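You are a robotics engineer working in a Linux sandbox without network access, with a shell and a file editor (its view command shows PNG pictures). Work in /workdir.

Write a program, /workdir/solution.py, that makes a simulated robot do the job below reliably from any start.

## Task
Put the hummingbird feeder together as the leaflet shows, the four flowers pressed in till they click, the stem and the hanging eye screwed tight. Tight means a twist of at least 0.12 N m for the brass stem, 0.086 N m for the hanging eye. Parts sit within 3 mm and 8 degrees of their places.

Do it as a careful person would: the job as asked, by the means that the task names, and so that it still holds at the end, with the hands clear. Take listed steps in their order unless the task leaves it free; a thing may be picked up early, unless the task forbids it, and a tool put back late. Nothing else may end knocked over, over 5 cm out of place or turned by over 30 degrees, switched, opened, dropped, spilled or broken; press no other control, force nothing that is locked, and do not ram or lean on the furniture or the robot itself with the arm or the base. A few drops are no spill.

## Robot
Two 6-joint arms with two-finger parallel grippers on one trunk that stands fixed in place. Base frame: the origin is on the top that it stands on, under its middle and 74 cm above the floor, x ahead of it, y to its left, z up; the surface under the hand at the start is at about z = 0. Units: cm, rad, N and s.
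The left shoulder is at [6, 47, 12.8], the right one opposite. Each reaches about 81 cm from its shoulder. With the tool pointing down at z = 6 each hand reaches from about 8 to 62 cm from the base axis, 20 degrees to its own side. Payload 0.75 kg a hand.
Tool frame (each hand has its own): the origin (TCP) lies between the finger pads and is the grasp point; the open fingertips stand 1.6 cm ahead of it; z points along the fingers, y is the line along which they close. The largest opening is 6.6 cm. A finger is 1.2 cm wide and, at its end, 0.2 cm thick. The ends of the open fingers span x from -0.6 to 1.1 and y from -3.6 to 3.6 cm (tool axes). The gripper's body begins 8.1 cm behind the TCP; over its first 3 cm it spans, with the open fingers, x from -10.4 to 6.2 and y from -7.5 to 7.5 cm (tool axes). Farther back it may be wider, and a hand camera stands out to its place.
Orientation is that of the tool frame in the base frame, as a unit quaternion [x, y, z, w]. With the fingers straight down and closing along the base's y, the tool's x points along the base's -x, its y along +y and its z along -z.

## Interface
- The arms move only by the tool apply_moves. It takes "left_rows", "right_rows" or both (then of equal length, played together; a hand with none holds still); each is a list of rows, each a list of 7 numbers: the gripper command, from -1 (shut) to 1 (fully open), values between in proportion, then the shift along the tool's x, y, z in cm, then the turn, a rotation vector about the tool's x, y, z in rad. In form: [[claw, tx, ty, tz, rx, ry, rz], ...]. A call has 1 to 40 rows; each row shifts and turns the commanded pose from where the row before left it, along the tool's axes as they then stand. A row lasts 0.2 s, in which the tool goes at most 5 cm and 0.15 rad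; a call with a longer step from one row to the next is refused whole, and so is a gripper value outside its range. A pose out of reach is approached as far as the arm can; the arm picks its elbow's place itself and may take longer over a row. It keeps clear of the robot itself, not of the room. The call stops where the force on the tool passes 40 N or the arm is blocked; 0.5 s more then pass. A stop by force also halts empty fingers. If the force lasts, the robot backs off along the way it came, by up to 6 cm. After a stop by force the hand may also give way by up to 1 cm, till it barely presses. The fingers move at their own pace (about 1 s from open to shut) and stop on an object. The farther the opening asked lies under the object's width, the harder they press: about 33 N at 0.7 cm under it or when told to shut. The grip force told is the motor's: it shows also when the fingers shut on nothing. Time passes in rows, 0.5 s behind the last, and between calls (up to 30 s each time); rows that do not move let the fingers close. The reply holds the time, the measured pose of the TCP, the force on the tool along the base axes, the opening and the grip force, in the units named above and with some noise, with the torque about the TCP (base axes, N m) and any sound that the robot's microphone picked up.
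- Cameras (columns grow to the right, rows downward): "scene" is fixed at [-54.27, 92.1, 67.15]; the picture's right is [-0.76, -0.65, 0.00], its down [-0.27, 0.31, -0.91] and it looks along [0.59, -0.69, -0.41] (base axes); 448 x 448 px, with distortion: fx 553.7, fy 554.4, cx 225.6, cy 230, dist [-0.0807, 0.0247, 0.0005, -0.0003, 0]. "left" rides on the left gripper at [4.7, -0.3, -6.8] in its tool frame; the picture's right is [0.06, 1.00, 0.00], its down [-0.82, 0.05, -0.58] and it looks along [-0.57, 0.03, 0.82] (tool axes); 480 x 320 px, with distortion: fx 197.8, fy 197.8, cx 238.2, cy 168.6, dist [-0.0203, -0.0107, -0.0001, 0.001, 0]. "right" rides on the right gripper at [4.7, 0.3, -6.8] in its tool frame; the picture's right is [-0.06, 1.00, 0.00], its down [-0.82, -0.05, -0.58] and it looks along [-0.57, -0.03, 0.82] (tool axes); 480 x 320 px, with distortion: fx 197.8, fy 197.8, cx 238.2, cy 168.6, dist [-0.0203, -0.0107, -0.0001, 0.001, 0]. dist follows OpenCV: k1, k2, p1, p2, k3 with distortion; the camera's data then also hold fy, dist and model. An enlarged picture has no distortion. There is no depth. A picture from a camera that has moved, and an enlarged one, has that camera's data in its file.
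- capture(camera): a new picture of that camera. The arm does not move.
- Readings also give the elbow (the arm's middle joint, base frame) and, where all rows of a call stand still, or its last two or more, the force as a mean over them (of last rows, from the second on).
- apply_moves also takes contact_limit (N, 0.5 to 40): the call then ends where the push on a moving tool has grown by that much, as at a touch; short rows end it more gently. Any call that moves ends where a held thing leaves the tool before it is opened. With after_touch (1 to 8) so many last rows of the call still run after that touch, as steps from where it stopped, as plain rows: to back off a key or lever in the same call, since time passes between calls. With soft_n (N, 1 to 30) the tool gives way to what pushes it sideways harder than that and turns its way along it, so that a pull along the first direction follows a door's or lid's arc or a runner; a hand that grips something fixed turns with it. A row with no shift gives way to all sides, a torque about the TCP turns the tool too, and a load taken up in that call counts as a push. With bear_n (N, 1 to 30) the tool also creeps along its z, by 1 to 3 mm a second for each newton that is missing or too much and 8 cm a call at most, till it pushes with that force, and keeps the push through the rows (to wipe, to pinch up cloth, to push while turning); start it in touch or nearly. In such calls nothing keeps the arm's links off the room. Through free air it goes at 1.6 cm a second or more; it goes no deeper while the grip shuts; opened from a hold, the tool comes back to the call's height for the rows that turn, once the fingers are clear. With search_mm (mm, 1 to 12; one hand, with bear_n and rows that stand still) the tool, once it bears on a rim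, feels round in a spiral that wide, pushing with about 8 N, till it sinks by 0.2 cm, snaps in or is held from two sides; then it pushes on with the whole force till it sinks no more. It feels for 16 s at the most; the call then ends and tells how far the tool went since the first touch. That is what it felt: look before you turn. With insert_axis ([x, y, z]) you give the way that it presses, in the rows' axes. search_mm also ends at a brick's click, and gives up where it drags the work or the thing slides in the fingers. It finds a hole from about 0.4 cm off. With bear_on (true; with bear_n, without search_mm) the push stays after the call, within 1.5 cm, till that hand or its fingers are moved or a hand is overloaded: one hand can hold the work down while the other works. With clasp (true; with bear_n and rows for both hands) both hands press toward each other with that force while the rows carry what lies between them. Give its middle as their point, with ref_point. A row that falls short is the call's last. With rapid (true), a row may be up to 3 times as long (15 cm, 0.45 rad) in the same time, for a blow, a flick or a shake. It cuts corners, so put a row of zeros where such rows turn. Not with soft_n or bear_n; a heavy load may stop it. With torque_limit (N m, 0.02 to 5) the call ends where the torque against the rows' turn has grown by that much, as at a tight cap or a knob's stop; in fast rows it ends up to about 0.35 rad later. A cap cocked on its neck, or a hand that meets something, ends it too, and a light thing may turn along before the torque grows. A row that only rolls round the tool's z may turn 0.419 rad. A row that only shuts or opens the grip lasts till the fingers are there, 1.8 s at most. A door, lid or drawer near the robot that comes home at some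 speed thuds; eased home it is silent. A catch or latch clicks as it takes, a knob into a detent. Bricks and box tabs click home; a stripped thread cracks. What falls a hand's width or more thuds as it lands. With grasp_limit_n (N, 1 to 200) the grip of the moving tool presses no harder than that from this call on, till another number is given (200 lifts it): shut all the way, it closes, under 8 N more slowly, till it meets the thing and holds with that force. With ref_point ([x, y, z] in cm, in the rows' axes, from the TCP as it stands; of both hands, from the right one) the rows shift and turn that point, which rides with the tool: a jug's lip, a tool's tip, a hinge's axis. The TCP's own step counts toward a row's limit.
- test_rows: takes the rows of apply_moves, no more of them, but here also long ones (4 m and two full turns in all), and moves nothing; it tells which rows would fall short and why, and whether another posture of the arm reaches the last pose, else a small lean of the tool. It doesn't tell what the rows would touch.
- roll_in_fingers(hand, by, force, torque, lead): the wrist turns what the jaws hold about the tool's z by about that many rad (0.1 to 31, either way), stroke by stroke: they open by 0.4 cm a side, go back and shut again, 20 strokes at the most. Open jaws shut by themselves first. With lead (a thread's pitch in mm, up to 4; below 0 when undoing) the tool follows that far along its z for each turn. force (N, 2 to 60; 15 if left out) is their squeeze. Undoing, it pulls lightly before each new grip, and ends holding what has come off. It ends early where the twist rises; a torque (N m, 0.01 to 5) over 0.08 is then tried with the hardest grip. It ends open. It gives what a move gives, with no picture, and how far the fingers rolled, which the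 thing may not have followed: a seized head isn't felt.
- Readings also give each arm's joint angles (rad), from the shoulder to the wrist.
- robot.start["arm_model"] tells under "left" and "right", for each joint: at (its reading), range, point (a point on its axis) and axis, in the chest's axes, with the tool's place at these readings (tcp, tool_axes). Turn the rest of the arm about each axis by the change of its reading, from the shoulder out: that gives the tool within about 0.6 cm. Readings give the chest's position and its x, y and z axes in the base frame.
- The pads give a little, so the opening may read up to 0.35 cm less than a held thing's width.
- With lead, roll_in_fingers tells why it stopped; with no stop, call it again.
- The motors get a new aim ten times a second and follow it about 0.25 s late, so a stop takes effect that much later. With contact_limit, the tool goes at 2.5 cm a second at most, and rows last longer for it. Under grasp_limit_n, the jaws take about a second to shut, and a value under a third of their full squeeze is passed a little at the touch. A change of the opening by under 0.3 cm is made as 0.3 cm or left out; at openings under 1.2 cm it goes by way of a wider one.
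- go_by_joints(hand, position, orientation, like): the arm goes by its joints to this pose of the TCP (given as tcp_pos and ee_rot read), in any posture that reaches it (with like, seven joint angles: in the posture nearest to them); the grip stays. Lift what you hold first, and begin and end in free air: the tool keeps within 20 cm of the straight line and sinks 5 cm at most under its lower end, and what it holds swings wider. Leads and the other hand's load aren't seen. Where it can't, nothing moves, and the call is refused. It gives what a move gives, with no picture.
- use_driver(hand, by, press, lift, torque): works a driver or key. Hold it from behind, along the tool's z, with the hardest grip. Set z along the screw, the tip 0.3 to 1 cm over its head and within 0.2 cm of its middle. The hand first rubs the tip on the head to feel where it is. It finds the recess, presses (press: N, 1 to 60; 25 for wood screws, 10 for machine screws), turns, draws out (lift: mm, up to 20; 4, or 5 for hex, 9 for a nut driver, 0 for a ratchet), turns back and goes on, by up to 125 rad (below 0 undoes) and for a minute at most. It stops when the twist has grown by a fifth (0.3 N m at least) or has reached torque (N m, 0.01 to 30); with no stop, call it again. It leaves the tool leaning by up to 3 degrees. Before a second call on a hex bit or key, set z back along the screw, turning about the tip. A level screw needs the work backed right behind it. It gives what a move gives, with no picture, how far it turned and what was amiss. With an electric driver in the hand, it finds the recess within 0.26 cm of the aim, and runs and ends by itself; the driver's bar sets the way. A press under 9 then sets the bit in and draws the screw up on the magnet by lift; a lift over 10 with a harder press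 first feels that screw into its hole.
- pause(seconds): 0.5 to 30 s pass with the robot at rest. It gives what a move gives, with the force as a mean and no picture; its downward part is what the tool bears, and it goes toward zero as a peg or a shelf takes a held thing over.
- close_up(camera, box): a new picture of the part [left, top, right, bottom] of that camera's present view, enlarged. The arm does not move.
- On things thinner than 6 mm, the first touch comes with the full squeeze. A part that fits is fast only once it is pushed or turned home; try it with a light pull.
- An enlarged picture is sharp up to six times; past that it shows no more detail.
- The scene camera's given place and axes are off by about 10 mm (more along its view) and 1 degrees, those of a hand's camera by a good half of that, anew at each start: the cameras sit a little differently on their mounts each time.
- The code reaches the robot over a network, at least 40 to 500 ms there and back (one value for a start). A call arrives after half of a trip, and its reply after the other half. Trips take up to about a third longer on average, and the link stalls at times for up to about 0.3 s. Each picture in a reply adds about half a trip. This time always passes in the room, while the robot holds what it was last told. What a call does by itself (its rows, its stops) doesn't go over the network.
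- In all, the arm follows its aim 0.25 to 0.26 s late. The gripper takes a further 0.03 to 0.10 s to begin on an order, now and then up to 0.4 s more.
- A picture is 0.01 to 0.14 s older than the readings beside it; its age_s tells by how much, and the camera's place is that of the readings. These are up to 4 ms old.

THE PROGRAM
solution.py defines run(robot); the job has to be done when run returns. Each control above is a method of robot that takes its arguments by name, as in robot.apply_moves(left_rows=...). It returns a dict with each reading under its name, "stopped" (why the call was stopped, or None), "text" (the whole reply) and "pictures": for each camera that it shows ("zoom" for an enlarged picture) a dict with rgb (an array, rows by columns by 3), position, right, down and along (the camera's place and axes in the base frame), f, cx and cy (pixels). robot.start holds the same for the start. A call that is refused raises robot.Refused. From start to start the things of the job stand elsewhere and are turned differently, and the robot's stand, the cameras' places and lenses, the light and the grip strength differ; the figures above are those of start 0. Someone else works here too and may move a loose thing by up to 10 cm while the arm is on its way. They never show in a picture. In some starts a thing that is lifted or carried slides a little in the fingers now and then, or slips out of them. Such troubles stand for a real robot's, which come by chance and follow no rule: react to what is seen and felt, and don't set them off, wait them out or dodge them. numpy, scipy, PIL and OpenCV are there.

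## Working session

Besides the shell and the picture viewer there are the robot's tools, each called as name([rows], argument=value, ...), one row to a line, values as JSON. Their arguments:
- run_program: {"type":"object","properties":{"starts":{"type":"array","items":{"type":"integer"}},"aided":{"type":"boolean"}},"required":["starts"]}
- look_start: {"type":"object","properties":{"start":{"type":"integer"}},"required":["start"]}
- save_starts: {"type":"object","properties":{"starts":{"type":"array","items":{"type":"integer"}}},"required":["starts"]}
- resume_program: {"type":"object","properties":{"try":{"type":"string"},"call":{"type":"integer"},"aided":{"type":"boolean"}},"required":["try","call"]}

Start 0 reads:
clock: 0.0
left_tcp_pos: [35.2, 4.29, 21.32]
left_ee_rot: [0.0, 1.0, 0.007, -0.004]
left_wrist_force: [-0.8, 2.2, -0.8]
left_moment: [-0.06, -0.03, -0.03]
left_grip_width: 6.6
left_grasp_force: 0.1
left_joint angles: [0.972, 0.674, 0.0, 0.6, 0.0, 1.883, 0.97]
left_elbow: [19.21, 27.71, 32.51]
right_tcp_pos: [35.44, -22.27, 23.76]
right_ee_rot: [-0.002, 1.0, -0.004, -0.003]
right_wrist_force: [-0.2, -1.0, 0.2]
right_moment: [0.0, -0.01, -0.01]
right_grip_width: 6.6
right_grasp_force: 0.1
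right_joint angles: [0.698, 0.093, 0.0, 1.426, 0.0, 1.634, 0.695]
right_elbow: [12.71, -41.42, 42.1]
chest position: [-0.01, 0.01, 12.8]
chest axes: [[1.0, 0.0004, 0.0], [-0.0004, 1.0, 0.0], [0.0, 0.0, 1.0]]
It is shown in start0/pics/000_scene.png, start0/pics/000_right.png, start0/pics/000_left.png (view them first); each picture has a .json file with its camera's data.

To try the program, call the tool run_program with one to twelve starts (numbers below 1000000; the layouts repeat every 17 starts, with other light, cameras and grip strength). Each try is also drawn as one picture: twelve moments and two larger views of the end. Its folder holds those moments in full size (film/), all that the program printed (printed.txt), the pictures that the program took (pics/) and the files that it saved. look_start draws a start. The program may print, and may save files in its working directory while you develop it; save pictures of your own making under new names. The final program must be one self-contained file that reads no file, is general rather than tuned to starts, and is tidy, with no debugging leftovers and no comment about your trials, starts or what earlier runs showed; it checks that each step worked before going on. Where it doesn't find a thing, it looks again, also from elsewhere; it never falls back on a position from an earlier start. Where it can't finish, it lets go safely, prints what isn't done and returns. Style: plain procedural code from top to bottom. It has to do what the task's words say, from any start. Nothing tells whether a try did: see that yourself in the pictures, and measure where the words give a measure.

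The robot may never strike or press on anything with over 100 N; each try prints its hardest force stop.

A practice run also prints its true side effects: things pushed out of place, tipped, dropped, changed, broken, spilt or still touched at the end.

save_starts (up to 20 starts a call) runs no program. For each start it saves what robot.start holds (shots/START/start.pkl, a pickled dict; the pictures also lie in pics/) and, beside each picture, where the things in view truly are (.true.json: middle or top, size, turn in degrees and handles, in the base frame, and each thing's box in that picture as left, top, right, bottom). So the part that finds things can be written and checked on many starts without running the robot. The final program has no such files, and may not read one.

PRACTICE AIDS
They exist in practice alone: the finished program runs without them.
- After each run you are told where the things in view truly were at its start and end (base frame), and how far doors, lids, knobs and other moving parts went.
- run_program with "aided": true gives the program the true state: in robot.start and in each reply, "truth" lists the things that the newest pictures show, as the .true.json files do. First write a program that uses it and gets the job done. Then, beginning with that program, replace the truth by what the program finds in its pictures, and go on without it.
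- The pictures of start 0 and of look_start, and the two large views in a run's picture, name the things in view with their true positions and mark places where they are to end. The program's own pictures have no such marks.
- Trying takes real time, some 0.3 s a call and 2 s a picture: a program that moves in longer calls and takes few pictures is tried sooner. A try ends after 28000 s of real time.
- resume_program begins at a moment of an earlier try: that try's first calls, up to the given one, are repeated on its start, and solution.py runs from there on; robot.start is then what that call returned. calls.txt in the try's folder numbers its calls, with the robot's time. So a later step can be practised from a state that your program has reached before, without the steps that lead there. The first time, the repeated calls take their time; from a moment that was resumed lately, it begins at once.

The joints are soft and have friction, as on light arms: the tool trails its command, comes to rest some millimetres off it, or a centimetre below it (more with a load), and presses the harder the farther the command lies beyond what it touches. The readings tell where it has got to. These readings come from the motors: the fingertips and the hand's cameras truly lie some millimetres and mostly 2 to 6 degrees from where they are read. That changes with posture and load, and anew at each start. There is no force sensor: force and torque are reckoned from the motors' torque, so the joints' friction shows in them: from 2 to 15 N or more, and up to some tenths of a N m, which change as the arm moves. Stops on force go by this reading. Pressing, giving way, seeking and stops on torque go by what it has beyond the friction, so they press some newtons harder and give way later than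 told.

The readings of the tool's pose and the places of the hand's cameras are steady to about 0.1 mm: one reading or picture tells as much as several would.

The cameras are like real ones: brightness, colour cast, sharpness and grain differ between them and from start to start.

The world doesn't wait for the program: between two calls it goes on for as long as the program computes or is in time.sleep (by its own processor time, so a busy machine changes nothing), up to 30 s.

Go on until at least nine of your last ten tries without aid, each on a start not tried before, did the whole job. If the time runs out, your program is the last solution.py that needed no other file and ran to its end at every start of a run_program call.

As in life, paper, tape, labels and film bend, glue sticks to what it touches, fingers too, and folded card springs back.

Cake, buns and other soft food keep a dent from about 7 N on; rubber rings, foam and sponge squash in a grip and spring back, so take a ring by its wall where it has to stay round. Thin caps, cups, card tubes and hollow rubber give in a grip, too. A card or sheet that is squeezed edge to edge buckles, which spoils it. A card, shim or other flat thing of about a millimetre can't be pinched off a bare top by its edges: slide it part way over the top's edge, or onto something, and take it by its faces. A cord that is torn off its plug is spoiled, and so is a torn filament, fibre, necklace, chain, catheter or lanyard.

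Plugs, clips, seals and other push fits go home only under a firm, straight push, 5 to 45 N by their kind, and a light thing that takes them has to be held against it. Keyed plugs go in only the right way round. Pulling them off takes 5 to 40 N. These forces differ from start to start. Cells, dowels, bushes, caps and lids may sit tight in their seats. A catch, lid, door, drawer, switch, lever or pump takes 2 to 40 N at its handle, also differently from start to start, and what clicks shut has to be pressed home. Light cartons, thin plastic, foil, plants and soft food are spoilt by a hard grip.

```bash
cd /workdir; ls -laR . | head -50; cat start0/pics/*.json; nproc; free -g; python3 -c "import numpy, scipy, cv2, PIL; print(numpy.__version__, scipy.__version__, cv2.__version__, PIL.__version__)"; python3 --version
```

```text
.:
total 16
drwxr-xr-x  4 agent agent 4096 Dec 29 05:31 .
drwxr-xr-x 22 root  root  4096 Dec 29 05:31 ..
drwxr-xr-x  2 agent agent 4096 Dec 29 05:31 pics
drwxr-xr-x  3 agent agent 4096 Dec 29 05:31 start0

./pics:
total 8
drwxr-xr-x 2 agent agent 4096 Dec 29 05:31 .
drwxr-xr-x 4 agent agent 4096 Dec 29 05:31 ..

./start0:
total 12
drwxr-xr-x 3 agent agent 4096 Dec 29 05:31 .
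drwxr-xr-x 4 agent agent 4096 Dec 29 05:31 ..
drwxr-xr-x 2 agent agent 4096 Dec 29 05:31 pics

./start0/pics:
total 756
drwxr-xr-x 2 agent agent   4096 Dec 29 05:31 .
drwxr-xr-x 3 agent agent   4096 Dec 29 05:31 ..
-rw-r--r-- 1 agent agent    273 Jan  1  1970 000_left.json
-rw-r--r-- 1 agent agent 229110 Jan  1  1970 000_left.png
-rw-r--r-- 1 agent agent    275 Jan  1  1970 000_right.json
-rw-r--r-- 1 agent agent 248529 Jan  1  1970 000_right.png
-rw-r--r-- 1 agent agent    275 Jan  1  1970 000_scene.json
-rw-r--r-- 1 agent agent 272133 Jan  1  1970 000_scene.png
{"position": [30.54, 3.96, 28.22], "right": [-0.0607, 0.9981, 0.0138], "down": [0.8216, 0.0421, 0.5685], "along": [0.5668, 0.0458, -0.8225], "f": 197.8, "cx": 238.2, "cy": 168.6, "fy": 197.8, "dist": [-0.0203, -0.0107, -0.0001, 0.001, 0], "model": "radial", "age_s": 0.041}{"position": [30.78, -21.96, 30.7], "right": [0.0569, 0.9984, -0.0065], "down": [0.8208, -0.0431, 0.5695], "along": [0.5683, -0.0377, -0.822], "f": 197.8, "cx": 238.2, "cy": 168.6, "fy": 197.8, "dist": [-0.0203, -0.0107, -0.0001, 0.001, 0], "model": "radial", "age_s": 0.038}{"position": [-54.27, 92.1, 67.15], "right": [-0.7605, -0.6493, 0.0], "down": [-0.2687, 0.3148, -0.9103], "along": [0.5911, -0.6923, -0.4139], "f": 553.7, "cx": 225.6, "cy": 230.0, "fy": 554.4, "dist": [-0.0807, 0.0247, 0.0005, -0.0003, 0], "model": "radial", "age_s": 0.034}2
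               total        used        free      shared  buff/cache   available
Mem:               3           0           3           0           0           3
Swap:              0           0           0
2.3.5 1.16.1 4.12.0 12.3.0
Python 3.13.15
```

View /workdir/start0/pics/000_scene.png

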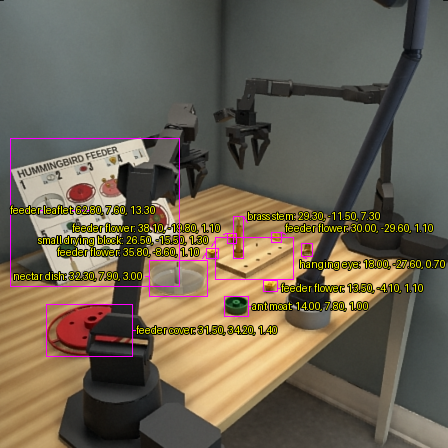

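View /workdir/start0/pics/000_right.png

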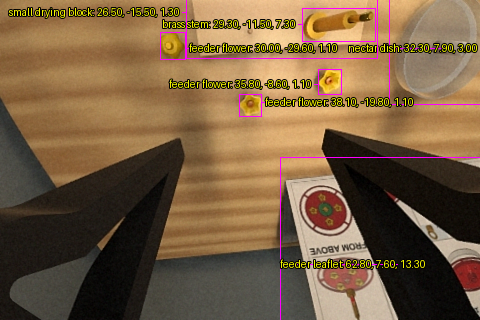

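View /workdir/start0/pics/000_left.png

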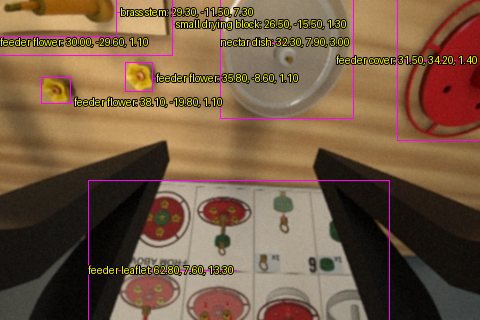

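save_starts(starts=[0,1,2,3,4,5,6,7,8,9,10,11,12,13,14,15,16])

```text
shots/0: start.pkl, pics/000_scene.true.json, pics/000_right.true.json, pics/000_left.true.json
shots/1: start.pkl, pics/000_scene.true.json, pics/000_right.true.json, pics/000_left.true.json
shots/2: start.pkl, pics/000_scene.true.json, pics/000_right.true.json, pics/000_left.true.json
shots/3: start.pkl, pics/000_scene.true.json, pics/000_right.true.json, pics/000_left.true.json
shots/4: start.pkl, pics/000_scene.true.json, pics/000_right.true.json, pics/000_left.true.json
shots/5: start.pkl, pics/000_scene.true.json, pics/000_right.true.json, pics/000_left.true.json
shots/6: start.pkl, pics/000_scene.true.json, pics/000_right.true.json, pics/000_left.true.json
shots/7: start.pkl, pics/000_scene.true.json, pics/000_right.true.json, pics/000_left.true.json
shots/8: start.pkl, pics/000_scene.true.json, pics/000_right.true.json, pics/000_left.true.json
shots/9: start.pkl, pics/000_scene.true.json, pics/000_right.true.json, pics/000_left.true.json
shots/10: start.pkl, pics/000_scene.true.json, pics/000_right.true.json, pics/000_left.true.json
shots/11: start.pkl, pics/000_scene.true.json, pics/000_right.true.json, pics/000_left.true.json
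shots/12: start.pkl, pics/000_scene.true.json, pics/000_right.true.json, pics/000_left.true.json
shots/13: start.pkl, pics/000_scene.true.json, pics/000_right.true.json, pics/000_left.true.json
shots/14: start.pkl, pics/000_scene.true.json, pics/000_right.true.json, pics/000_left.true.json
shots/15: start.pkl, pics/000_scene.true.json, pics/000_right.true.json, pics/000_left.true.json
shots/16: start.pkl, pics/000_scene.true.json, pics/000_right.true.json, pics/000_left.true.json
```

look_start(start=1)

```text
clock: 0.0
left_tcp_pos: [39.58, 46.97, 20.46]
left_ee_rot: [0.0, 1.0, 0.001, -0.005]
left_wrist_force: [0.7, 0.7, -0.3]
left_moment: [0.0, 0.02, 0.03]
left_grip_width: 6.61
left_grasp_force: 0.0
left_joint angles: [0.002, -0.066, 0.0, 1.73, -0.002, 1.492, 0.002]
left_elbow: [9.89, 47.01, 43.1]
right_tcp_pos: [29.56, -29.57, 32.35]
right_ee_rot: [-0.001, 1.0, -0.002, -0.004]
right_wrist_force: [0.1, 0.5, 0.5]
right_moment: [-0.03, 0.02, -0.03]
right_grip_width: 6.61
right_grasp_force: 0.1
right_joint angles: [0.635, -0.169, 0.0, 1.436, 0.002, 1.881, 0.634]
right_elbow: [6.69, -46.5, 43.4]
chest position: [-0.0, -0.0, 12.82]
chest axes: [[1.0, 0.0, 0.0], [0.0, 1.0, 0.0], [0.0, 0.0, 1.0]]
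pictures: runs/002_start1/pics/000_scene.png, runs/002_start1/pics/000_right.png, runs/002_start1/pics/000_left.png
```

```bash
cd /workdir; ls -R shots/0; cat shots/0/pics/000_scene.true.json; python3 -c "
import pickle
s=pickle.load(open('shots/0/start.pkl','rb'))
for k,v in s.items():
    if k=='pictures':
        for c,p in v.items():
            print(c,{a:(b if a!='rgb' else b.shape) for a,b in p.items()})
    else: print(k,repr(v))
"
```

```text
shots/0:
pics
start.pkl

shots/0/pics:
000_left.json
000_left.png
000_left.true.json
000_right.json
000_right.png
000_right.true.json
000_scene.json
000_scene.png
000_scene.true.json
{"time_s": 0.0, "things": [{"name": "nectar dish", "centre": [32.3, 7.9, 3.0], "size": [14.1, 14.1, 5.9], "yaw": 132.0, "tilt": 0, "foot_top_z": [0.0, 5.9], "box": [149, 260, 207, 296]}, {"name": "feeder cover", "centre": [31.5, 34.2, 1.4], "size": [19.4, 19.4, 2.7], "yaw": -57.0, "tilt": 0, "foot_top_z": [0.0, 2.7], "box": [46, 304, 132, 356]}, {"name": "ant moat", "centre": [14.0, 7.8, 1.0], "size": [5.5, 5.5, 2.0], "yaw": -138.0, "tilt": 0, "foot_top_z": [0.0, 2.0], "box": [224, 296, 248, 316]}, {"name": "feeder flower", "centre": [30.0, -29.6, 1.1], "size": [2.9, 2.9, 2.2], "yaw": 136.0, "tilt": 180, "foot_top_z": [0.0, 2.2], "box": [271, 232, 281, 242]}, {"name": "feeder flower", "centre": [13.5, -4.1, 1.1], "size": [2.9, 2.9, 2.2], "yaw": -121.0, "tilt": 0, "foot_top_z": [0.0, 2.2], "box": [263, 280, 277, 291]}, {"name": "feeder flower", "centre": [35.8, -8.6, 1.1], "size": [2.9, 2.9, 2.2], "yaw": 147.0, "tilt": 0, "foot_top_z": [0.0, 2.2], "box": [206, 248, 218, 258]}, {"name": "feeder flower", "centre": [38.1, -19.8, 1.1], "size": [2.9, 2.9, 2.2], "yaw": -6.0, "tilt": 0, "foot_top_z": [0.0, 2.2], "box": [227, 233, 236, 243]}, {"name":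 "brass stem", "centre": [29.3, -11.5, 7.3], "size": [2.8, 2.8, 11.4], "yaw": 90.0, "tilt": 0, "foot_top_z": [1.6, 13.0], "box": [233, 216, 243, 258]}, {"name": "hanging eye", "centre": [18.0, -27.6, 0.7], "size": [3.1, 2.0, 4.3], "yaw": -154.0, "tilt": 104, "foot_top_z": [-1.0, 2.4], "box": [301, 243, 312, 256]}, {"name": "small drying block", "centre": [26.5, -15.5, 1.3], "size": [21.0, 10.0, 2.6], "yaw": -90.0, "tilt": 0, "foot_top_z": [0.0, 2.6], "box": [215, 237, 293, 279]}, {"name": "feeder leaflet", "centre": [62.8, 7.6, 13.3], "size": [42.0, 19.3, 26.5], "yaw": -89.0, "tilt": 0, "foot_top_z": [0.0, 26.5], "box": [10, 138, 179, 286]}]}stopped None
text 'clock: 0.0\nleft_tcp_pos: [35.2, 4.29, 21.32]\nleft_ee_rot: [0.0, 1.0, 0.007, -0.004]\nleft_wrist_force: [-0.8, 2.2, -0.8]\nleft_moment: [-0.06, -0.03, -0.03]\nleft_grip_width: 6.6\nleft_grasp_force: 0.1\nleft_joint angles: [0.972, 0.674, 0.0, 0.6, 0.0, 1.883, 0.97]\nleft_elbow: [19.21, 27.71, 32.51]\nright_tcp_pos: [35.44, -22.27, 23.76]\nright_ee_rot: [-0.002, 1.0, -0.004, -0.003]\nright_wrist_force: [-0.2, -1.0, 0.2]\nright_moment: [0.0, -0.01, -0.01]\nright_grip_width: 6.6\nright_grasp_force: 0.1\nright_joint angles: [0.698, 0.093, 0.0, 1.426, 0.0, 1.634, 0.695]\nright_elbow: [12.71, -41.42, 42.1]\nchest position: [-0.01, 0.01, 12.8]\nchest axes: [[1.0, 0.0004, 0.0], [-0.0004, 1.0, 0.0], [0.0, 0.0, 1.0]]'
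clock 0.0
left_tcp_pos [35.2, 4.29, 21.32]
left_ee_rot [0.0, 1.0, 0.007, -0.004]
left_wrist_force [-0.8, 2.2, -0.8]
left_moment [-0.06, -0.03, -0.03]
left_grip_width 6.6
left_grasp_force 0.1
left_joint angles [0.972, 0.674, 0.0, 0.6, 0.0, 1.883, 0.97]
left_elbow [19.21, 27.71, 32.51]
right_tcp_pos [35.44, -22.27, 23.76]
right_ee_rot [-0.002, 1.0, -0.004, -0.003]
right_wrist_force [-0.2, -1.0, 0.2]
right_moment [0.0, -0.01, -0.01]
right_grip_width 6.6
right_grasp_force 0.1
right_joint angles [0.698, 0.093, 0.0, 1.426, 0.0, 1.634, 0.695]
right_elbow [12.71, -41.42, 42.1]
chest position [-0.01, 0.01, 12.8]
chest axes [[1.0, 0.0004, 0.0], [-0.0004, 1.0, 0.0], [0.0, 0.0, 1.0]]
scene {'position': array([-54.27,  92.1 ,  67.15]), 'right': array([-0.7605, -0.6493,  0.    ]), 'down': array([-0.2687,  0.3148, -0.9103]), 'along': array([ 0.5911, -0.6923, -0.4139]), 'f': 553.7, 'cx': 225.6, 'cy': 230.0, 'fy': 554.4, 'dist': array([-0.0807,  0.0247,  0.0005, -0.0003,  0.    ]), 'model': 'radial', 'age_s': 0.034, 'rgb': (448, 448, 3)}
right {'position': array([ 30.78, -21.96,  30.7 ]), 'right': array([ 0.0569,  0.9984, -0.0065]), 'down': array([ 0.8208, -0.0431,  0.5695]), 'along': array([ 0.5683, -0.0377, -0.822 ]), 'f': 197.8, 'cx': 238.2, 'cy': 168.6, 'fy': 197.8, 'dist': array([-0.0203, -0.0107, -0.0001,  0.001 ,  0.    ]), 'model': 'radial', 'age_s': 0.038, 'rgb': (320, 480, 3)}
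left {'position': array([30.54,  3.96, 28.22]), 'right': array([-0.0607,  0.9981,  0.0138]), 'down': array([0.8216, 0.0421, 0.5685]), 'along': array([ 0.5668,  0.0458, -0.8225]), 'f': 197.8, 'cx': 238.2, 'cy': 168.6, 'fy': 197.8, 'dist': array([-0.0203, -0.0107, -0.0001,  0.001 ,  0.    ]), 'model': 'radial', 'age_s': 0.041, 'rgb': (320, 480, 3)}
arm_model {'left': {'at': [0.97128, 0.67387, 0.0, 0.60057, 0.00017, 1.88338, 0.97093], 'range': [[-3.05433, 3.05433], [-1.81514, 1.22173], [0.0, 0.0], [0.03491, 3.10669], [-3.05433, 3.05433], [-1.8326, 2.19911], [-3.05433, 3.05433]], 'point': [[6.0, 47.0, -4.8], [6.0, 47.0, 0.0], [6.0, 47.0, 0.0], [19.19, 27.7, 19.73], [29.98, 11.91, 25.58], [35.37, 4.01, 28.5], [35.28, 4.15, 18.02]], 'axis': [[0.0, 0.0, -1.0], [0.8256, 0.5642, 0.0], [0.0, 0.0, 0.0], [0.8256, 0.5642, 0.0], [-0.5396, 0.7896, -0.2922], [0.8257, 0.5642, -0.0002], [0.0092, -0.0132, 0.9999]], 'slides': [False, False, False, False, False, False, False], 'tcp': [35.2, 4.28, 8.53], 'tool_axes': [[-1.0, -0.0004, 0.0084], [-0.0003, 0.9999, 0.0132], [-0.0084, 0.0132, -0.9999]]}, 'right': {'at': [0.69848, 0.09163, 0.0, 1.42541, 0.0, 1.63433, 0.69499], 'range': [[-3.05433, 3.05433], [-1.81514, 1.22173], [0.0, 0.0], [0.03491, 3.10669], [-3.05433, 3.05433], [-1.8326, 2.19911], [-3.05433, 3.05433]], 'point': [[6.0, -47.0, -4.8], [6.0, -47.0, 0.0], [6.0, -47.0, 0.0], [12.64, -41.42, 29.33], [27.94, -28.58, 30.41], [35.59, -22.16, 30.94], [35.51, -22.23, 20.47]], 'axis': [[0.0, 0.0, 1.0], [-0.643, 0.7659, 0.0], [0.0, 0.0, 0.0], [-0.643, 0.7659, 0.0], [0.7648, 0.6421, 0.0537], [-0.643, 0.7659, 0.0001], [-0.0076, -0.0063, -1.0]], 'slides': [False, False, False, False, False, False, False], 'tcp': [35.44, -22.28, 10.97], 'tool_axes': [[-1.0, -0.0026, 0.0068], [-0.0026, 1.0, -0.0063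], [-0.0068, -0.0063, -1.0]]}}
```

View /workdir/runs/002_start1/pics/000_scene.png

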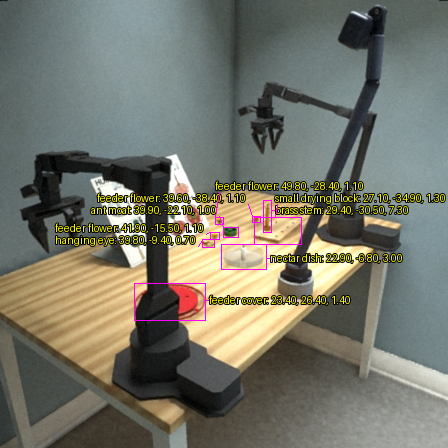

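```bash
cd /workdir; cat > tab.py <<'E'
import json,pickle,numpy as np
from PIL import Image
for s in range(17):
    T={}
    st=pickle.load(open(f'shots/{s}/start.pkl','rb'))
    seen=[]
    for c in ['scene','left','right']:
        for t in json.load(open(f'shots/{s}/pics/000_{c}.true.json'))['things']:
            k=(t['name'],tuple(t['centre']))
            if k not in T: T[k]=t
    print('== start',s, st['left_tcp_pos'],st['right_tcp_pos'], st['chest position'], st['pictures']['scene']['position'])
    for k,t in sorted(T.items()):
        print('   ',t['name'],t['centre'],t['size'],t['yaw'],t['tilt'],t['foot_top_z'], {a:b for a,b in t.items() if a not in('name','centre','size','yaw','tilt','foot_top_z','box')} or '')
ims=[Image.open(f'shots/{s}/pics/000_scene.png') for s in range(17)]
W=Image.new('RGB',(448*4,448*3))
for i in range(12): W.paste(ims[i],(448*(i%4),448*(i//4)))
W.save('m1.png')
E
python3 tab.py
```

```text
== start 0 [35.2, 4.29, 21.32] [35.44, -22.27, 23.76] [-0.01, 0.01, 12.8] [-54.27  92.1   67.15]
    ant moat [14.0, 7.8, 1.0] [5.5, 5.5, 2.0] -138.0 0 [0.0, 2.0] 
    brass stem [29.3, -11.5, 7.3] [2.8, 2.8, 11.4] 90.0 0 [1.6, 13.0] 
    feeder cover [31.5, 34.2, 1.4] [19.4, 19.4, 2.7] -57.0 0 [0.0, 2.7] 
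    feeder flower [13.5, -4.1, 1.1] [2.9, 2.9, 2.2] -121.0 0 [0.0, 2.2] 
    feeder flower [30.0, -29.6, 1.1] [2.9, 2.9, 2.2] 136.0 180 [0.0, 2.2] 
    feeder flower [35.8, -8.6, 1.1] [2.9, 2.9, 2.2] 147.0 0 [0.0, 2.2] 
    feeder flower [38.1, -19.8, 1.1] [2.9, 2.9, 2.2] -6.0 0 [0.0, 2.2] 
    feeder leaflet [62.8, 7.6, 13.3] [42.0, 19.3, 26.5] -89.0 0 [0.0, 26.5] 
    hanging eye [18.0, -27.6, 0.7] [3.1, 2.0, 4.3] -154.0 104 [-1.0, 2.4] 
    nectar dish [32.3, 7.9, 3.0] [14.1, 14.1, 5.9] 132.0 0 [0.0, 5.9] 
    small drying block [26.5, -15.5, 1.3] [21.0, 10.0, 2.6] -90.0 0 [0.0, 2.6] 
== start 1 [39.58, 46.97, 20.46] [29.56, -29.57, 32.35] [-0.0, -0.0, 12.82] [-53.43 101.62  63.25]
    ant moat [39.9, -22.1, 1.0] [5.5, 5.5, 2.0] -90.0 0 [0.0, 2.0] 
    brass stem [29.4, -30.5, 7.3] [2.8, 2.8, 11.4] 97.0 0 [1.6, 13.0] 
    feeder cover [23.4, 26.4, 1.4] [19.4, 19.4, 2.7] 143.0 0 [0.0, 2.7] 
    feeder flower [39.6, -38.4, 1.1] [2.9, 2.9, 2.2] -109.0 0 [0.0, 2.2] 
    feeder flower [41.9, -15.5, 1.1] [2.9, 2.9, 2.2] -153.0 0 [0.0, 2.2] 
    feeder flower [49.8, -28.4, 1.1] [2.9, 2.9, 2.2] -20.0 0 [0.0, 2.2] 
    hanging eye [39.8, -9.4, 0.7] [3.1, 2.0, 4.3] -58.0 104 [-1.0, 2.4] 
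    nectar dish [22.9, -6.8, 3.0] [14.1, 14.1, 5.9] 40.0 0 [0.0, 5.9] 
    small drying block [27.1, -34.9, 1.3] [21.0, 10.0, 2.6] -83.0 0 [0.0, 2.6] 
== start 2 [28.89, 2.73, 25.75] [30.46, -28.78, 31.67] [-0.0, -0.0, 12.81] [-32.54  61.87  41.92]
    ant moat [44.0, -4.3, 1.0] [5.5, 5.5, 2.0] 80.0 0 [0.0, 2.0] 
    brass stem [29.8, -21.4, 7.3] [2.8, 2.8, 11.4] 93.0 0 [1.6, 13.0] 
    feeder cover [27.5, 26.9, 1.4] [19.4, 19.4, 2.7] 140.0 0 [0.0, 2.7] 
    feeder flower [11.8, -18.2, 1.1] [2.9, 2.9, 2.2] 129.0 0 [0.0, 2.2] 
    feeder flower [25.2, -41.4, 1.1] [2.9, 2.9, 2.2] 120.0 0 [0.0, 2.2] 
    feeder flower [30.6, -10.1, 1.1] [2.9, 2.9, 2.2] -125.0 180 [0.0, 2.2] 
    feeder flower [48.7, -17.4, 1.1] [2.9, 2.9, 2.2] -152.0 0 [0.0, 2.2] 
    feeder leaflet [62.4, -5.8, 13.3] [42.0, 19.3, 26.5] -90.0 0 [0.0, 26.5] 
    hanging eye [34.4, -31.0, 0.7] [3.1, 2.0, 4.3] -144.0 104 [-1.0, 2.4] 
    nectar dish [27.5, 2.5, 3.0] [14.1, 14.1, 5.9] -81.0 0 [0.0, 5.9] 
    small drying block [27.2, -25.6, 1.3] [21.0, 10.0, 2.6] -87.0 0 [0.0, 2.6] 
== start 3 [39.66, 46.98, 28.94] [33.23, -44.78, 29.42] [-0.0, 0.01, 12.81] [-35.01 110.35  66.74]
    ant moat [9.2, -27.4, 1.0] [5.5, 5.5, 2.0] -17.0 0 [0.0, 2.0] 
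    brass stem [30.5, -17.4, 7.3] [2.8, 2.8, 11.4] 87.0 0 [1.6, 13.0] 
    feeder cover [23.2, 34.6, 1.4] [19.4, 19.4, 2.7] -171.0 0 [0.0, 2.7] 
    feeder flower [10.0, -7.8, 1.1] [2.9, 2.9, 2.2] -168.0 0 [0.0, 2.2] 
    feeder flower [16.0, -15.4, 1.1] [2.9, 2.9, 2.2] 33.0 0 [0.0, 2.2] 
    feeder flower [17.9, -28.0, 1.1] [2.9, 2.9, 2.2] 112.0 0 [0.0, 2.2] 
    feeder flower [21.1, -37.4, 1.1] [2.9, 2.9, 2.2] 41.0 0 [0.0, 2.2] 
    feeder leaflet [60.2, 13.3, 13.3] [42.0, 19.3, 26.5] -87.0 0 [0.0, 26.5] 
    hanging eye [37.1, -22.7, 0.7] [3.1, 2.0, 4.3] -11.0 104 [-1.0, 2.4] 
    nectar dish [23.5, 5.5, 3.0] [14.1, 14.1, 5.9] -93.0 0 [0.0, 5.9] 
    small drying block [27.5, -21.2, 1.3] [21.0, 10.0, 2.6] -93.0 0 [0.0, 2.6] 
== start 4 [29.06, 0.86, 21.33] [31.33, -31.59, 30.02] [0.01, 0.01, 12.8] [-82.09 172.46  92.32]
    ant moat [40.7, -23.2, 1.0] [5.5, 5.5, 2.0] 21.0 0 [0.0, 2.0] 
    brass stem [29.3, -16.5, 7.3] [2.8, 2.8, 11.4] 90.0 0 [1.6, 13.0] 
    feeder cover [23.8, 30.0, 1.4] [19.4, 19.4, 2.7] -24.0 0 [0.0, 2.7] 
    feeder flower [7.7, 3.3, 1.1] [2.9, 2.9, 2.2] 65.0 0 [0.0, 2.2] 
    feeder flower [12.0, -19.7, 1.1] [2.9, 2.9, 2.2] -59.0 0 [0.0, 2.2] 
    feeder flower [21.3, 2.7, 1.1] [2.9, 2.9, 2.2] 32.0 0 [0.0, 2.2] 
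    feeder flower [30.7, -37.3, 1.1] [2.9, 2.9, 2.2] -75.0 0 [0.0, 2.2] 
    feeder leaflet [60.0, -0.6, 13.3] [42.0, 19.3, 26.5] -96.0 0 [0.0, 26.5] 
    hanging eye [17.5, -16.3, 0.7] [3.1, 2.0, 4.3] -5.0 104 [-1.0, 2.4] 
    nectar dish [33.5, 3.1, 3.0] [14.1, 14.1, 5.9] -95.0 0 [0.0, 5.9] 
    small drying block [26.5, -20.5, 1.3] [21.0, 10.0, 2.6] -90.0 0 [0.0, 2.6] 
== start 5 [28.99, 1.41, 21.42] [41.88, -41.51, 26.57] [-0.01, -0.0, 12.8] [-79.53  80.74  39.93]
    ant moat [42.6, 6.0, 1.0] [5.5, 5.5, 2.0] 175.0 0 [0.0, 2.0] 
    brass stem [29.3, -16.5, 7.3] [2.8, 2.8, 11.4] 90.0 0 [1.6, 13.0] 
    feeder cover [19.2, 28.9, 1.4] [19.4, 19.4, 2.7] -88.0 0 [0.0, 2.7] 
    feeder flower [4.7, -18.8, 1.1] [2.9, 2.9, 2.2] 24.0 0 [0.0, 2.2] 
    feeder flower [37.1, -16.7, 1.1] [2.9, 2.9, 2.2] 137.0 0 [0.0, 2.2] 
    feeder flower [37.4, -9.3, 1.1] [2.9, 2.9, 2.2] 28.0 0 [0.0, 2.2] 
    feeder leaflet [59.8, -2.0, 13.3] [42.0, 19.3, 26.5] -85.0 0 [0.0, 26.5] 
    hanging eye [28.3, -33.8, 0.7] [3.1, 2.0, 4.3] 65.0 104 [-1.0, 2.4] 
    nectar dish [21.1, 3.8, 3.0] [14.1, 14.1, 5.9] 73.0 0 [0.0, 5.9] 
    small drying block [26.5, -20.5, 1.3] [21.0, 10.0, 2.6] -90.0 0 [0.0, 2.6] 
== start 6 [35.21, 3.79, 21.41] [34.37, -35.39, 26.16] [-0.0, 0.01, 12.82] [-10.24 115.78  52.59]
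    ant moat [36.9, -24.2, 1.0] [5.5, 5.5, 2.0] 144.0 0 [0.0, 2.0] 
    brass stem [29.3, -16.5, 7.3] [2.8, 2.8, 11.4] 90.0 0 [1.6, 13.0] 
    feeder cover [31.2, 31.6, 1.4] [19.4, 19.4, 2.7] 5.0 0 [0.0, 2.7] 
    feeder flower [10.5, -15.4, 1.1] [2.9, 2.9, 2.2] 0.0 0 [0.0, 2.2] 
    feeder flower [16.7, -11.2, 1.1] [2.9, 2.9, 2.2] -28.0 0 [0.0, 2.2] 
    feeder flower [39.3, 2.9, 1.1] [2.9, 2.9, 2.2] -11.0 0 [0.0, 2.2] 
    feeder flower [40.0, -12.2, 1.1] [2.9, 2.9, 2.2] 125.0 0 [0.0, 2.2] 
    feeder leaflet [60.4, -0.5, 13.3] [42.0, 19.3, 26.5] -95.0 0 [0.0, 26.5] 
    hanging eye [25.1, -19.7, 2.3] [3.1, 2.0, 4.3] 88.0 105 [0.8, 3.8] 
    nectar dish [18.4, 4.9, 3.0] [14.1, 14.1, 5.9] -67.0 0 [0.0, 5.9] 
    small drying block [26.5, -20.5, 1.3] [21.0, 10.0, 2.6] -90.0 0 [0.0, 2.6] 
== start 7 [35.11, 4.97, 21.23] [33.71, -32.74, 30.82] [0.01, 0.0, 12.8] [-26.14  12.   129.6 ]
    ant moat [16.9, 10.3, 1.0] [5.5, 5.5, 2.0] 93.0 0 [0.0, 2.0] 
    brass stem [22.9, -14.4, 7.3] [2.8, 2.8, 11.4] 87.0 0 [1.6, 13.0] 
    feeder cover [22.1, 27.9, 1.4] [19.4, 19.4, 2.7] 68.0 0 [0.0, 2.7] 
    feeder flower [20.9, -30.4, 0.9] [2.9, 2.9, 2.2] 145.0 53 [-1.4, 3.2] 
    feeder flower [37.9, -27.2, 1.1] [2.9, 2.9, 2.2] 32.0 0 [0.0, 2.2] 
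    feeder flower [38.9, -20.2, 1.1] [2.9, 2.9, 2.2] 134.0 0 [0.0, 2.2] 
    feeder flower [42.0, 15.7, 1.1] [2.9, 2.9, 2.2] -138.0 0 [0.0, 2.2] 
    feeder leaflet [62.3, 15.2, 13.3] [42.0, 19.3, 26.5] -90.0 0 [0.0, 26.5] 
    hanging eye [38.3, -16.3, 0.7] [3.1, 2.0, 4.3] -1.0 105 [-0.8, 2.2] 
    nectar dish [29.7, 6.0, 3.0] [14.1, 14.1, 5.9] -85.0 0 [0.0, 5.9] 
    small drying block [19.9, -18.3, 1.3] [21.0, 10.0, 2.6] -93.0 0 [0.0, 2.6] 
== start 8 [34.98, 5.69, 21.44] [38.73, -34.58, 25.55] [0.0, 0.0, 12.79] [15.09 91.71 38.68]
    ant moat [42.6, 10.6, 1.0] [5.5, 5.5, 2.0] -81.0 0 [0.0, 2.0] 
    brass stem [29.3, -16.5, 7.3] [2.8, 2.8, 11.4] 90.0 0 [1.6, 13.0] 
    feeder cover [26.5, 31.3, 1.4] [19.4, 19.4, 2.7] 6.0 0 [0.0, 2.7] 
    feeder flower [17.1, -33.9, 1.1] [2.9, 2.9, 2.2] 50.0 0 [0.0, 2.2] 
    feeder flower [36.9, 4.2, 1.1] [2.9, 2.9, 2.2] -101.0 0 [0.0, 2.2] 
    feeder flower [37.7, -15.6, 1.1] [2.9, 2.9, 2.2] -121.0 0 [0.0, 2.2] 
    feeder flower [39.1, -9.7, 1.1] [2.9, 2.9, 2.2] 122.0 0 [0.0, 2.2] 
    feeder leaflet [61.5, 12.7, 13.3] [42.0, 19.3, 26.5] -90.0 0 [0.0, 26.5] 
    hanging eye [16.4, -23.4, 0.7] [3.1, 2.0, 4.3] 126.0 104 [-1.0, 2.4] 
    nectar dish [22.5, 2.6, 3.0] [14.1, 14.1, 5.9] 28.0 0 [0.0, 5.9] 
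    small drying block [26.5, -20.5, 1.3] [21.0, 10.0, 2.6] -90.0 0 [0.0, 2.6] 
== start 9 [34.87, 6.13, 21.34] [28.14, -21.56, 29.09] [-0.01, -0.02, 12.81] [-12.19 133.45  58.91]
    ant moat [46.0, -3.7, 1.0] [5.5, 5.5, 2.0] 138.0 0 [0.0, 2.0] 
    brass stem [36.6, -5.5, 7.3] [2.8, 2.8, 11.4] 94.0 0 [1.6, 13.0] 
    feeder cover [36.7, 40.1, 1.4] [19.4, 19.4, 2.7] 27.0 0 [0.0, 2.7] 
    feeder flower [7.0, -25.6, 1.1] [2.9, 2.9, 2.2] -179.0 0 [0.0, 2.2] 
    feeder flower [21.5, 0.6, 1.1] [2.9, 2.9, 2.2] -36.0 0 [0.0, 2.2] 
    feeder flower [24.7, -25.8, 1.1] [2.9, 2.9, 2.2] -126.0 0 [0.0, 2.2] 
    feeder flower [44.1, 5.1, 1.1] [2.9, 2.9, 2.2] -169.0 0 [0.0, 2.2] 
    feeder leaflet [62.1, 5.4, 13.3] [42.0, 19.3, 26.5] -91.0 0 [0.0, 26.5] 
    hanging eye [18.7, -19.2, 0.7] [3.1, 2.0, 4.3] 73.0 104 [-1.0, 2.4] 
    nectar dish [31.7, 15.4, 3.0] [14.1, 14.1, 5.9] -10.0 0 [0.0, 5.9] 
    small drying block [34.1, -9.7, 1.3] [21.0, 10.0, 2.6] -86.0 0 [0.0, 2.6] 
== start 10 [30.89, 17.45, 27.51] [33.72, -10.77, 21.49] [0.01, -0.01, 12.81] [  8.78 100.54  43.13]
    ant moat [43.1, 6.4, 1.0] [5.5, 5.5, 2.0] 172.0 0 [0.0, 2.0] 
    brass stem [31.1, -15.7, 7.3] [2.8, 2.8, 11.4] 95.0 0 [1.6, 13.0] 
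    feeder cover [31.3, 41.4, 1.4] [19.4, 19.4, 2.7] -100.0 0 [0.0, 2.7] 
    feeder flower [13.8, -19.8, 1.1] [2.9, 2.9, 2.2] -19.0 0 [0.0, 2.2] 
    feeder flower [26.2, -4.5, 1.1] [2.9, 2.9, 2.2] -30.0 0 [0.0, 2.2] 
    feeder flower [35.3, -3.6, 1.1] [2.9, 2.9, 2.2] -101.0 0 [0.0, 2.2] 
    feeder flower [44.3, -10.6, 1.1] [2.9, 2.9, 2.2] -151.0 0 [0.0, 2.2] 
    feeder leaflet [60.4, 3.8, 13.3] [42.0, 19.3, 26.5] -96.0 0 [0.0, 26.5] 
    hanging eye [15.2, -0.8, 0.7] [3.1, 2.0, 4.3] 180.0 104 [-1.0, 2.4] 
    nectar dish [28.5, 10.6, 3.0] [14.1, 14.1, 5.9] 154.0 0 [0.0, 5.9] 
    small drying block [28.7, -20.0, 1.3] [21.0, 10.0, 2.6] -85.0 0 [0.0, 2.6] 
== start 11 [35.19, 4.35, 21.32] [42.84, -40.66, 25.39] [-0.0, 0.01, 12.8] [ -1.35   5.07 113.31]
    ant moat [27.7, 17.2, 1.0] [5.5, 5.5, 2.0] -164.0 0 [0.0, 2.0] 
    brass stem [26.2, -13.1, 7.3] [2.8, 2.8, 11.4] 94.0 0 [1.6, 13.0] 
    feeder cover [31.2, 39.2, 1.4] [19.4, 19.4, 2.7] -97.0 0 [0.0, 2.7] 
    feeder flower [11.2, -19.3, 1.1] [2.9, 2.9, 2.2] 74.0 0 [0.0, 2.2] 
    feeder flower [30.9, -1.1, 1.1] [2.9, 2.9, 2.2] 76.0 0 [0.0, 2.2] 
    feeder flower [32.6, -21.2, 1.1] [2.9, 2.9, 2.2] 167.0 180 [0.0, 2.2] 
    feeder flower [41.4, -7.5, 1.1] [2.9, 2.9, 2.2] -51.0 0 [0.0, 2.2] 
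    feeder leaflet [56.2, 3.5, 13.3] [42.0, 19.3, 26.5] -91.0 0 [0.0, 26.5] 
    hanging eye [20.0, -25.1, 2.3] [3.1, 2.0, 4.3] -175.0 105 [0.8, 3.8] 
    nectar dish [14.1, 6.0, 3.0] [14.1, 14.1, 5.9] -6.0 0 [0.0, 5.9] 
    small drying block [23.7, -17.3, 1.3] [21.0, 10.0, 2.6] -86.0 0 [0.0, 2.6] 
== start 12 [33.64, 11.18, 21.46] [32.17, -14.76, 26.64] [-0.02, 0.01, 12.8] [-21.9   19.94 134.13]
    ant moat [42.1, -25.8, 1.0] [5.5, 5.5, 2.0] 107.0 0 [0.0, 2.0] 
    brass stem [27.4, -13.2, 7.3] [2.8, 2.8, 11.4] 96.0 0 [1.6, 13.0] 
    feeder cover [27.3, 30.4, 1.4] [19.4, 19.4, 2.7] -157.0 0 [0.0, 2.7] 
    feeder flower [18.6, 3.7, 1.1] [2.9, 2.9, 2.2] 42.0 0 [0.0, 2.2] 
    feeder flower [23.3, 14.5, 1.1] [2.9, 2.9, 2.2] 86.0 0 [0.0, 2.2] 
    feeder flower [26.6, 1.7, 1.1] [2.9, 2.9, 2.2] -38.0 0 [0.0, 2.2] 
    feeder flower [38.6, -11.4, 1.1] [2.9, 2.9, 2.2] 92.0 0 [0.0, 2.2] 
    feeder leaflet [60.9, 6.1, 13.3] [42.0, 19.3, 26.5] -90.0 0 [0.0, 26.5] 
    hanging eye [13.6, -14.9, 0.7] [3.1, 2.0, 4.3] -54.0 104 [-1.0, 2.4] 
    nectar dish [39.2, 6.8, 3.0] [14.1, 14.1, 5.9] -109.0 0 [0.0, 5.9] 
    small drying block [25.0, -17.4, 1.3] [21.0, 10.0, 2.6] -84.0 0 [0.0, 2.6] 
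== start 13 [39.56, 46.98, 20.43] [25.34, -36.78, 34.13] [0.02, -0.0, 12.79] [-74.17  93.76  50.93]
    ant moat [3.1, -23.6, 1.0] [5.5, 5.5, 2.0] 74.0 0 [0.0, 2.0] 
    brass stem [29.3, -26.5, 7.3] [2.8, 2.8, 11.4] 90.0 0 [1.6, 13.0] 
    feeder cover [16.9, 19.9, 1.4] [19.4, 19.4, 2.7] -4.0 0 [0.0, 2.7] 
    feeder flower [18.4, -15.2, 1.1] [2.9, 2.9, 2.2] 68.0 0 [0.0, 2.2] 
    feeder flower [31.7, -15.6, 1.1] [2.9, 2.9, 2.2] -121.0 0 [0.0, 2.2] 
    feeder flower [37.9, -17.0, 1.1] [2.9, 2.9, 2.2] -67.0 0 [0.0, 2.2] 
    feeder flower [43.4, -20.9, 1.1] [2.9, 2.9, 2.2] -13.0 0 [0.0, 2.2] 
    hanging eye [34.7, -41.2, 0.7] [3.1, 2.0, 4.3] -50.0 104 [-1.0, 2.4] 
    nectar dish [31.1, -3.4, 3.0] [14.1, 14.1, 5.9] -98.0 0 [0.0, 5.9] 
    small drying block [26.5, -30.5, 1.3] [21.0, 10.0, 2.6] -90.0 0 [0.0, 2.6] 
== start 14 [34.9, 6.41, 21.28] [28.24, -21.39, 31.08] [0.0, -0.02, 12.8] [-14.1   -3.6  107.44]
    ant moat [40.7, -12.8, 1.0] [5.5, 5.5, 2.0] 109.0 0 [0.0, 2.0] 
    brass stem [25.1, -11.3, 7.3] [2.8, 2.8, 11.4] 88.0 0 [1.6, 13.0] 
    feeder cover [26.9, 34.7, 1.4] [19.4, 19.4, 2.7] 40.0 0 [0.0, 2.7] 
    feeder flower [2.5, -23.5, 1.1] [2.9, 2.9, 2.2] 142.0 0 [0.0, 2.2] 
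    feeder flower [5.5, -17.0, 1.1] [2.9, 2.9, 2.2] -92.0 0 [0.0, 2.2] 
    feeder flower [22.0, -2.4, 1.3] [2.9, 2.9, 2.2] -162.0 84 [-0.6, 3.2] 
    feeder flower [34.5, -23.5, 1.1] [2.9, 2.9, 2.2] -4.0 0 [0.0, 2.2] 
    feeder leaflet [57.8, -2.7, 13.3] [42.0, 19.3, 26.5] -88.0 0 [0.0, 26.5] 
    hanging eye [27.3, -4.2, 1.1] [3.1, 2.0, 4.3] 53.0 87 [-0.8, 3.0] 
    nectar dish [27.0, 7.7, 3.0] [14.1, 14.1, 5.9] -91.0 0 [0.0, 5.9] 
    small drying block [22.2, -15.2, 1.3] [21.0, 10.0, 2.6] -92.0 0 [0.0, 2.6] 
== start 15 [32.96, 13.14, 26.5] [35.68, -21.9, 21.51] [-0.01, -0.0, 12.81] [ -3.5  -14.88 103.93]
    ant moat [45.0, -20.5, 1.0] [5.5, 5.5, 2.0] 124.0 0 [0.0, 2.0] 
    brass stem [29.3, -16.5, 7.3] [2.8, 2.8, 11.4] 90.0 0 [1.6, 13.0] 
    feeder cover [24.5, 30.3, 1.4] [19.4, 19.4, 2.7] 146.0 0 [0.0, 2.7] 
    feeder flower [7.1, -18.1, 1.1] [2.9, 2.9, 2.2] -81.0 0 [0.0, 2.2] 
    feeder flower [10.5, -5.1, 1.1] [2.9, 2.9, 2.2] -167.0 0 [0.0, 2.2] 
    feeder flower [33.0, -5.9, 1.1] [2.9, 2.9, 2.2] 166.0 0 [0.0, 2.2] 
    feeder flower [45.1, -1.4, 1.1] [2.9, 2.9, 2.2] -83.0 0 [0.0, 2.2] 
    feeder leaflet [61.2, -4.6, 13.3] [42.0, 19.3, 26.5] -87.0 0 [0.0, 26.5] 
    hanging eye [18.9, 6.6, 0.7] [3.1, 2.0, 4.3] 105.0 105 [-0.8, 2.2] 
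    nectar dish [32.2, 6.5, 3.0] [14.1, 14.1, 5.9] -84.0 0 [0.0, 5.9] 
    small drying block [26.5, -20.5, 1.3] [21.0, 10.0, 2.6] -90.0 0 [0.0, 2.6] 
== start 16 [28.93, -0.93, 21.04] [32.04, -45.8, 33.89] [-0.01, 0.01, 12.81] [-27.97  77.82  37.79]
    ant moat [22.2, -17.4, 1.0] [5.5, 5.5, 2.0] 43.0 0 [0.0, 2.0] 
    brass stem [13.8, -19.4, 7.3] [2.8, 2.8, 11.4] 92.0 0 [1.6, 13.0] 
    feeder cover [4.1, 24.2, 1.4] [19.4, 19.4, 2.7] -131.0 0 [0.0, 2.7] 
    feeder flower [-6.7, -25.4, 1.1] [2.9, 2.9, 2.2] -41.0 0 [0.0, 2.2] 
    feeder flower [25.0, -33.5, 1.1] [2.9, 2.9, 2.2] 69.0 0 [0.0, 2.2] 
    feeder flower [25.6, -38.9, 1.1] [2.9, 2.9, 2.2] -37.0 0 [0.0, 2.2] 
    feeder flower [26.9, 7.9, 1.1] [2.9, 2.9, 2.2] 102.0 0 [0.0, 2.2] 
    feeder leaflet [44.2, -13.3, 13.3] [42.0, 19.3, 26.5] -85.0 0 [0.0, 26.5] 
    hanging eye [-0.7, -22.5, 0.7] [3.1, 2.0, 4.3] -25.0 104 [-1.0, 2.4] 
    nectar dish [15.6, -2.3, 3.0] [14.1, 14.1, 5.9] -94.0 0 [0.0, 5.9] 
    small drying block [11.1, -23.5, 1.3] [21.0, 10.0, 2.6] -88.0 0 [0.0, 2.6] 
```

View /workdir/m1.png

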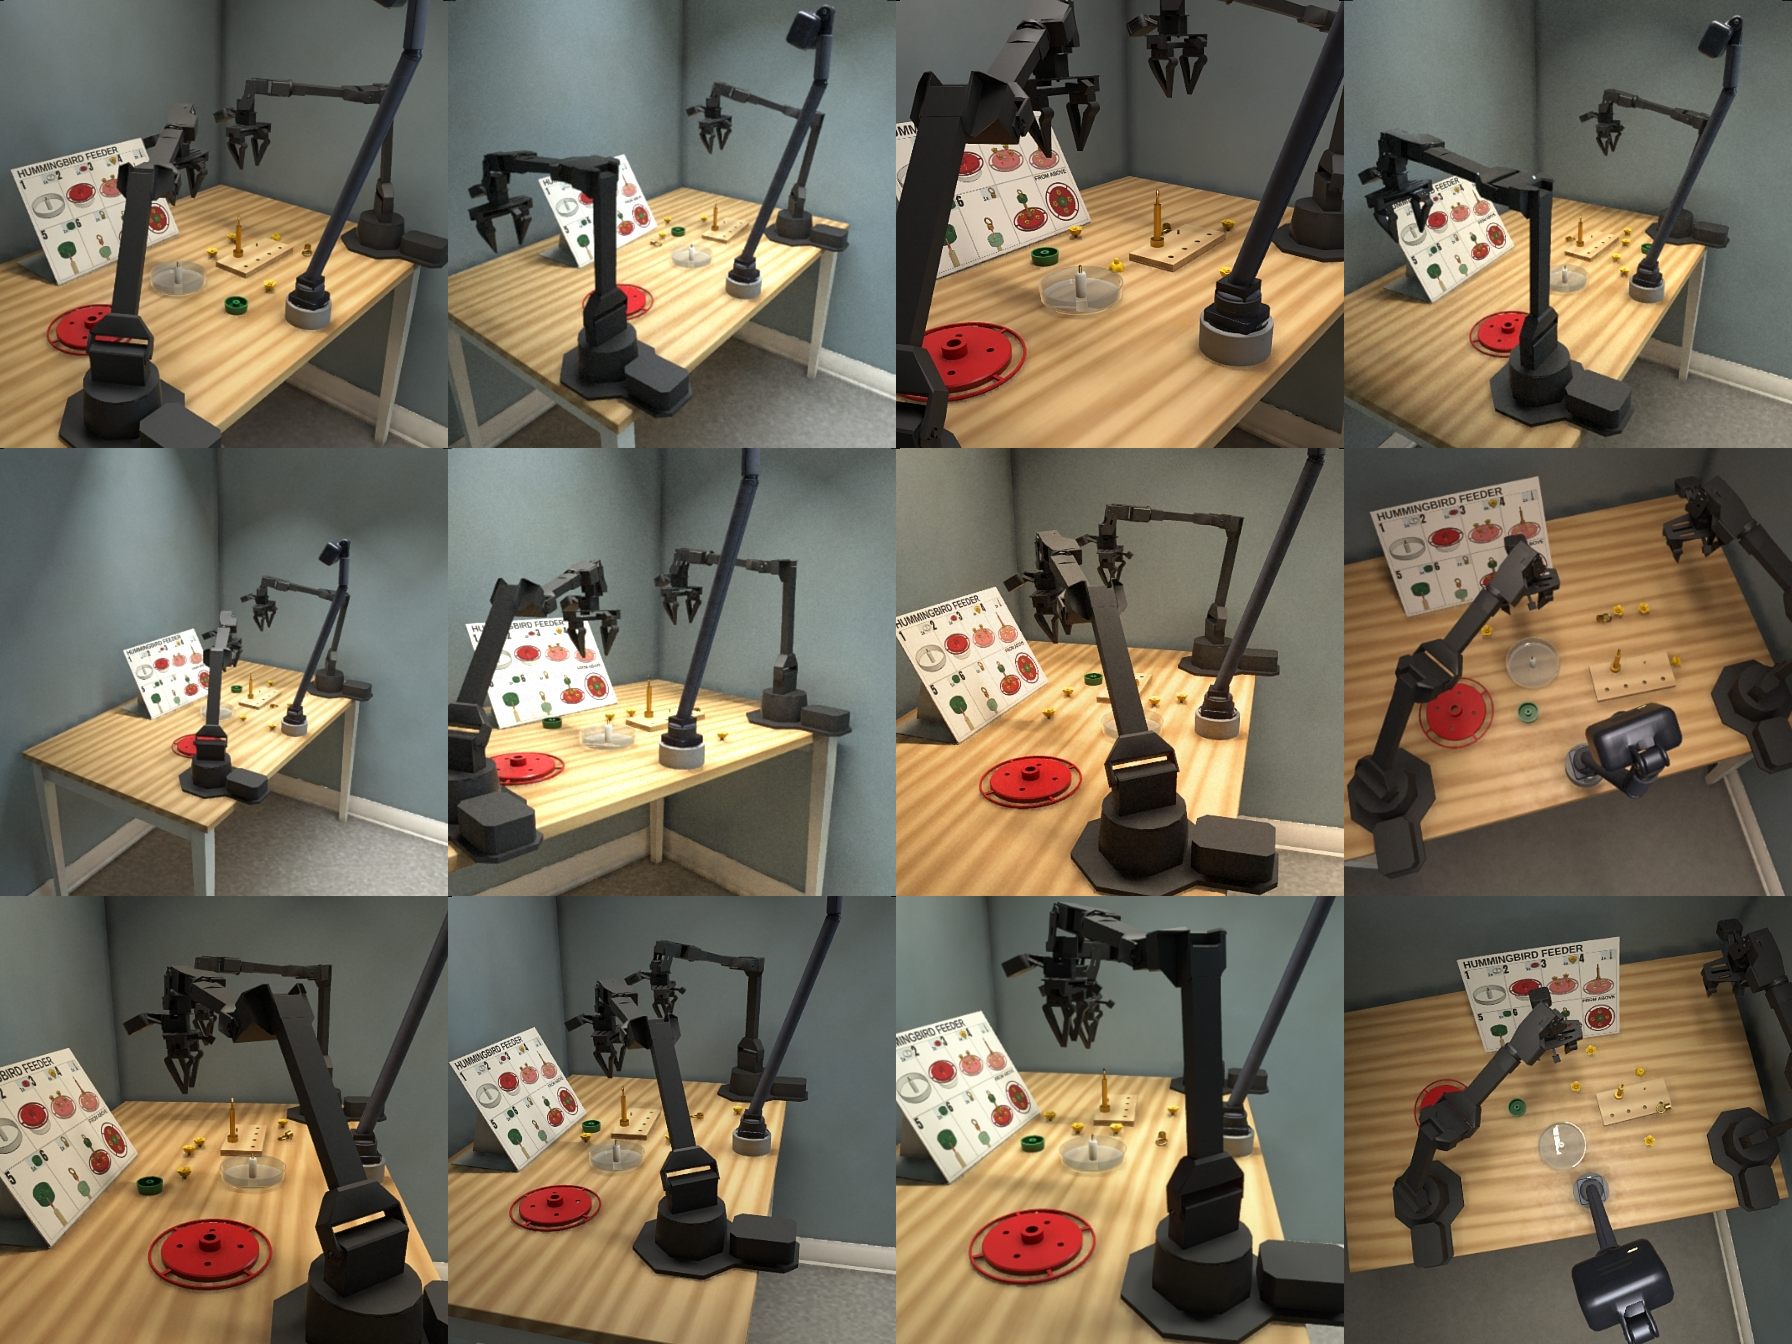

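```bash
cd /workdir; cat > solution.py <<'E'
import numpy as np
from PIL import Image
from scipy.spatial.transform import Rotation as R

def run(robot):
    print(robot.start.keys())
    print([a for a in dir(robot) if not a.startswith('_')])
    tr = robot.start.get('truth')
    print(tr)
    r = robot.capture(camera='scene')
    print(r['text']); print(r.keys())
    for t in r['truth'] if isinstance(r['truth'], list) else []:
        b = t['box']
        c = [(b[0]+b[2])/2, (b[1]+b[3])/2]
        h = max(b[2]-b[0], b[3]-b[1], 30)/2+4
        box = [max(0,c[0]-h), max(0,c[1]-h), min(447,c[0]+h), min(447,c[1]+h)]
        z = robot.close_up(camera='scene', box=[int(v) for v in box])
        print(t['name'], z['text'], {k:(v if k!='rgb' else v.shape) for k,v in z['pictures']['zoom'].items()})
E
```

```text
(no output)
```

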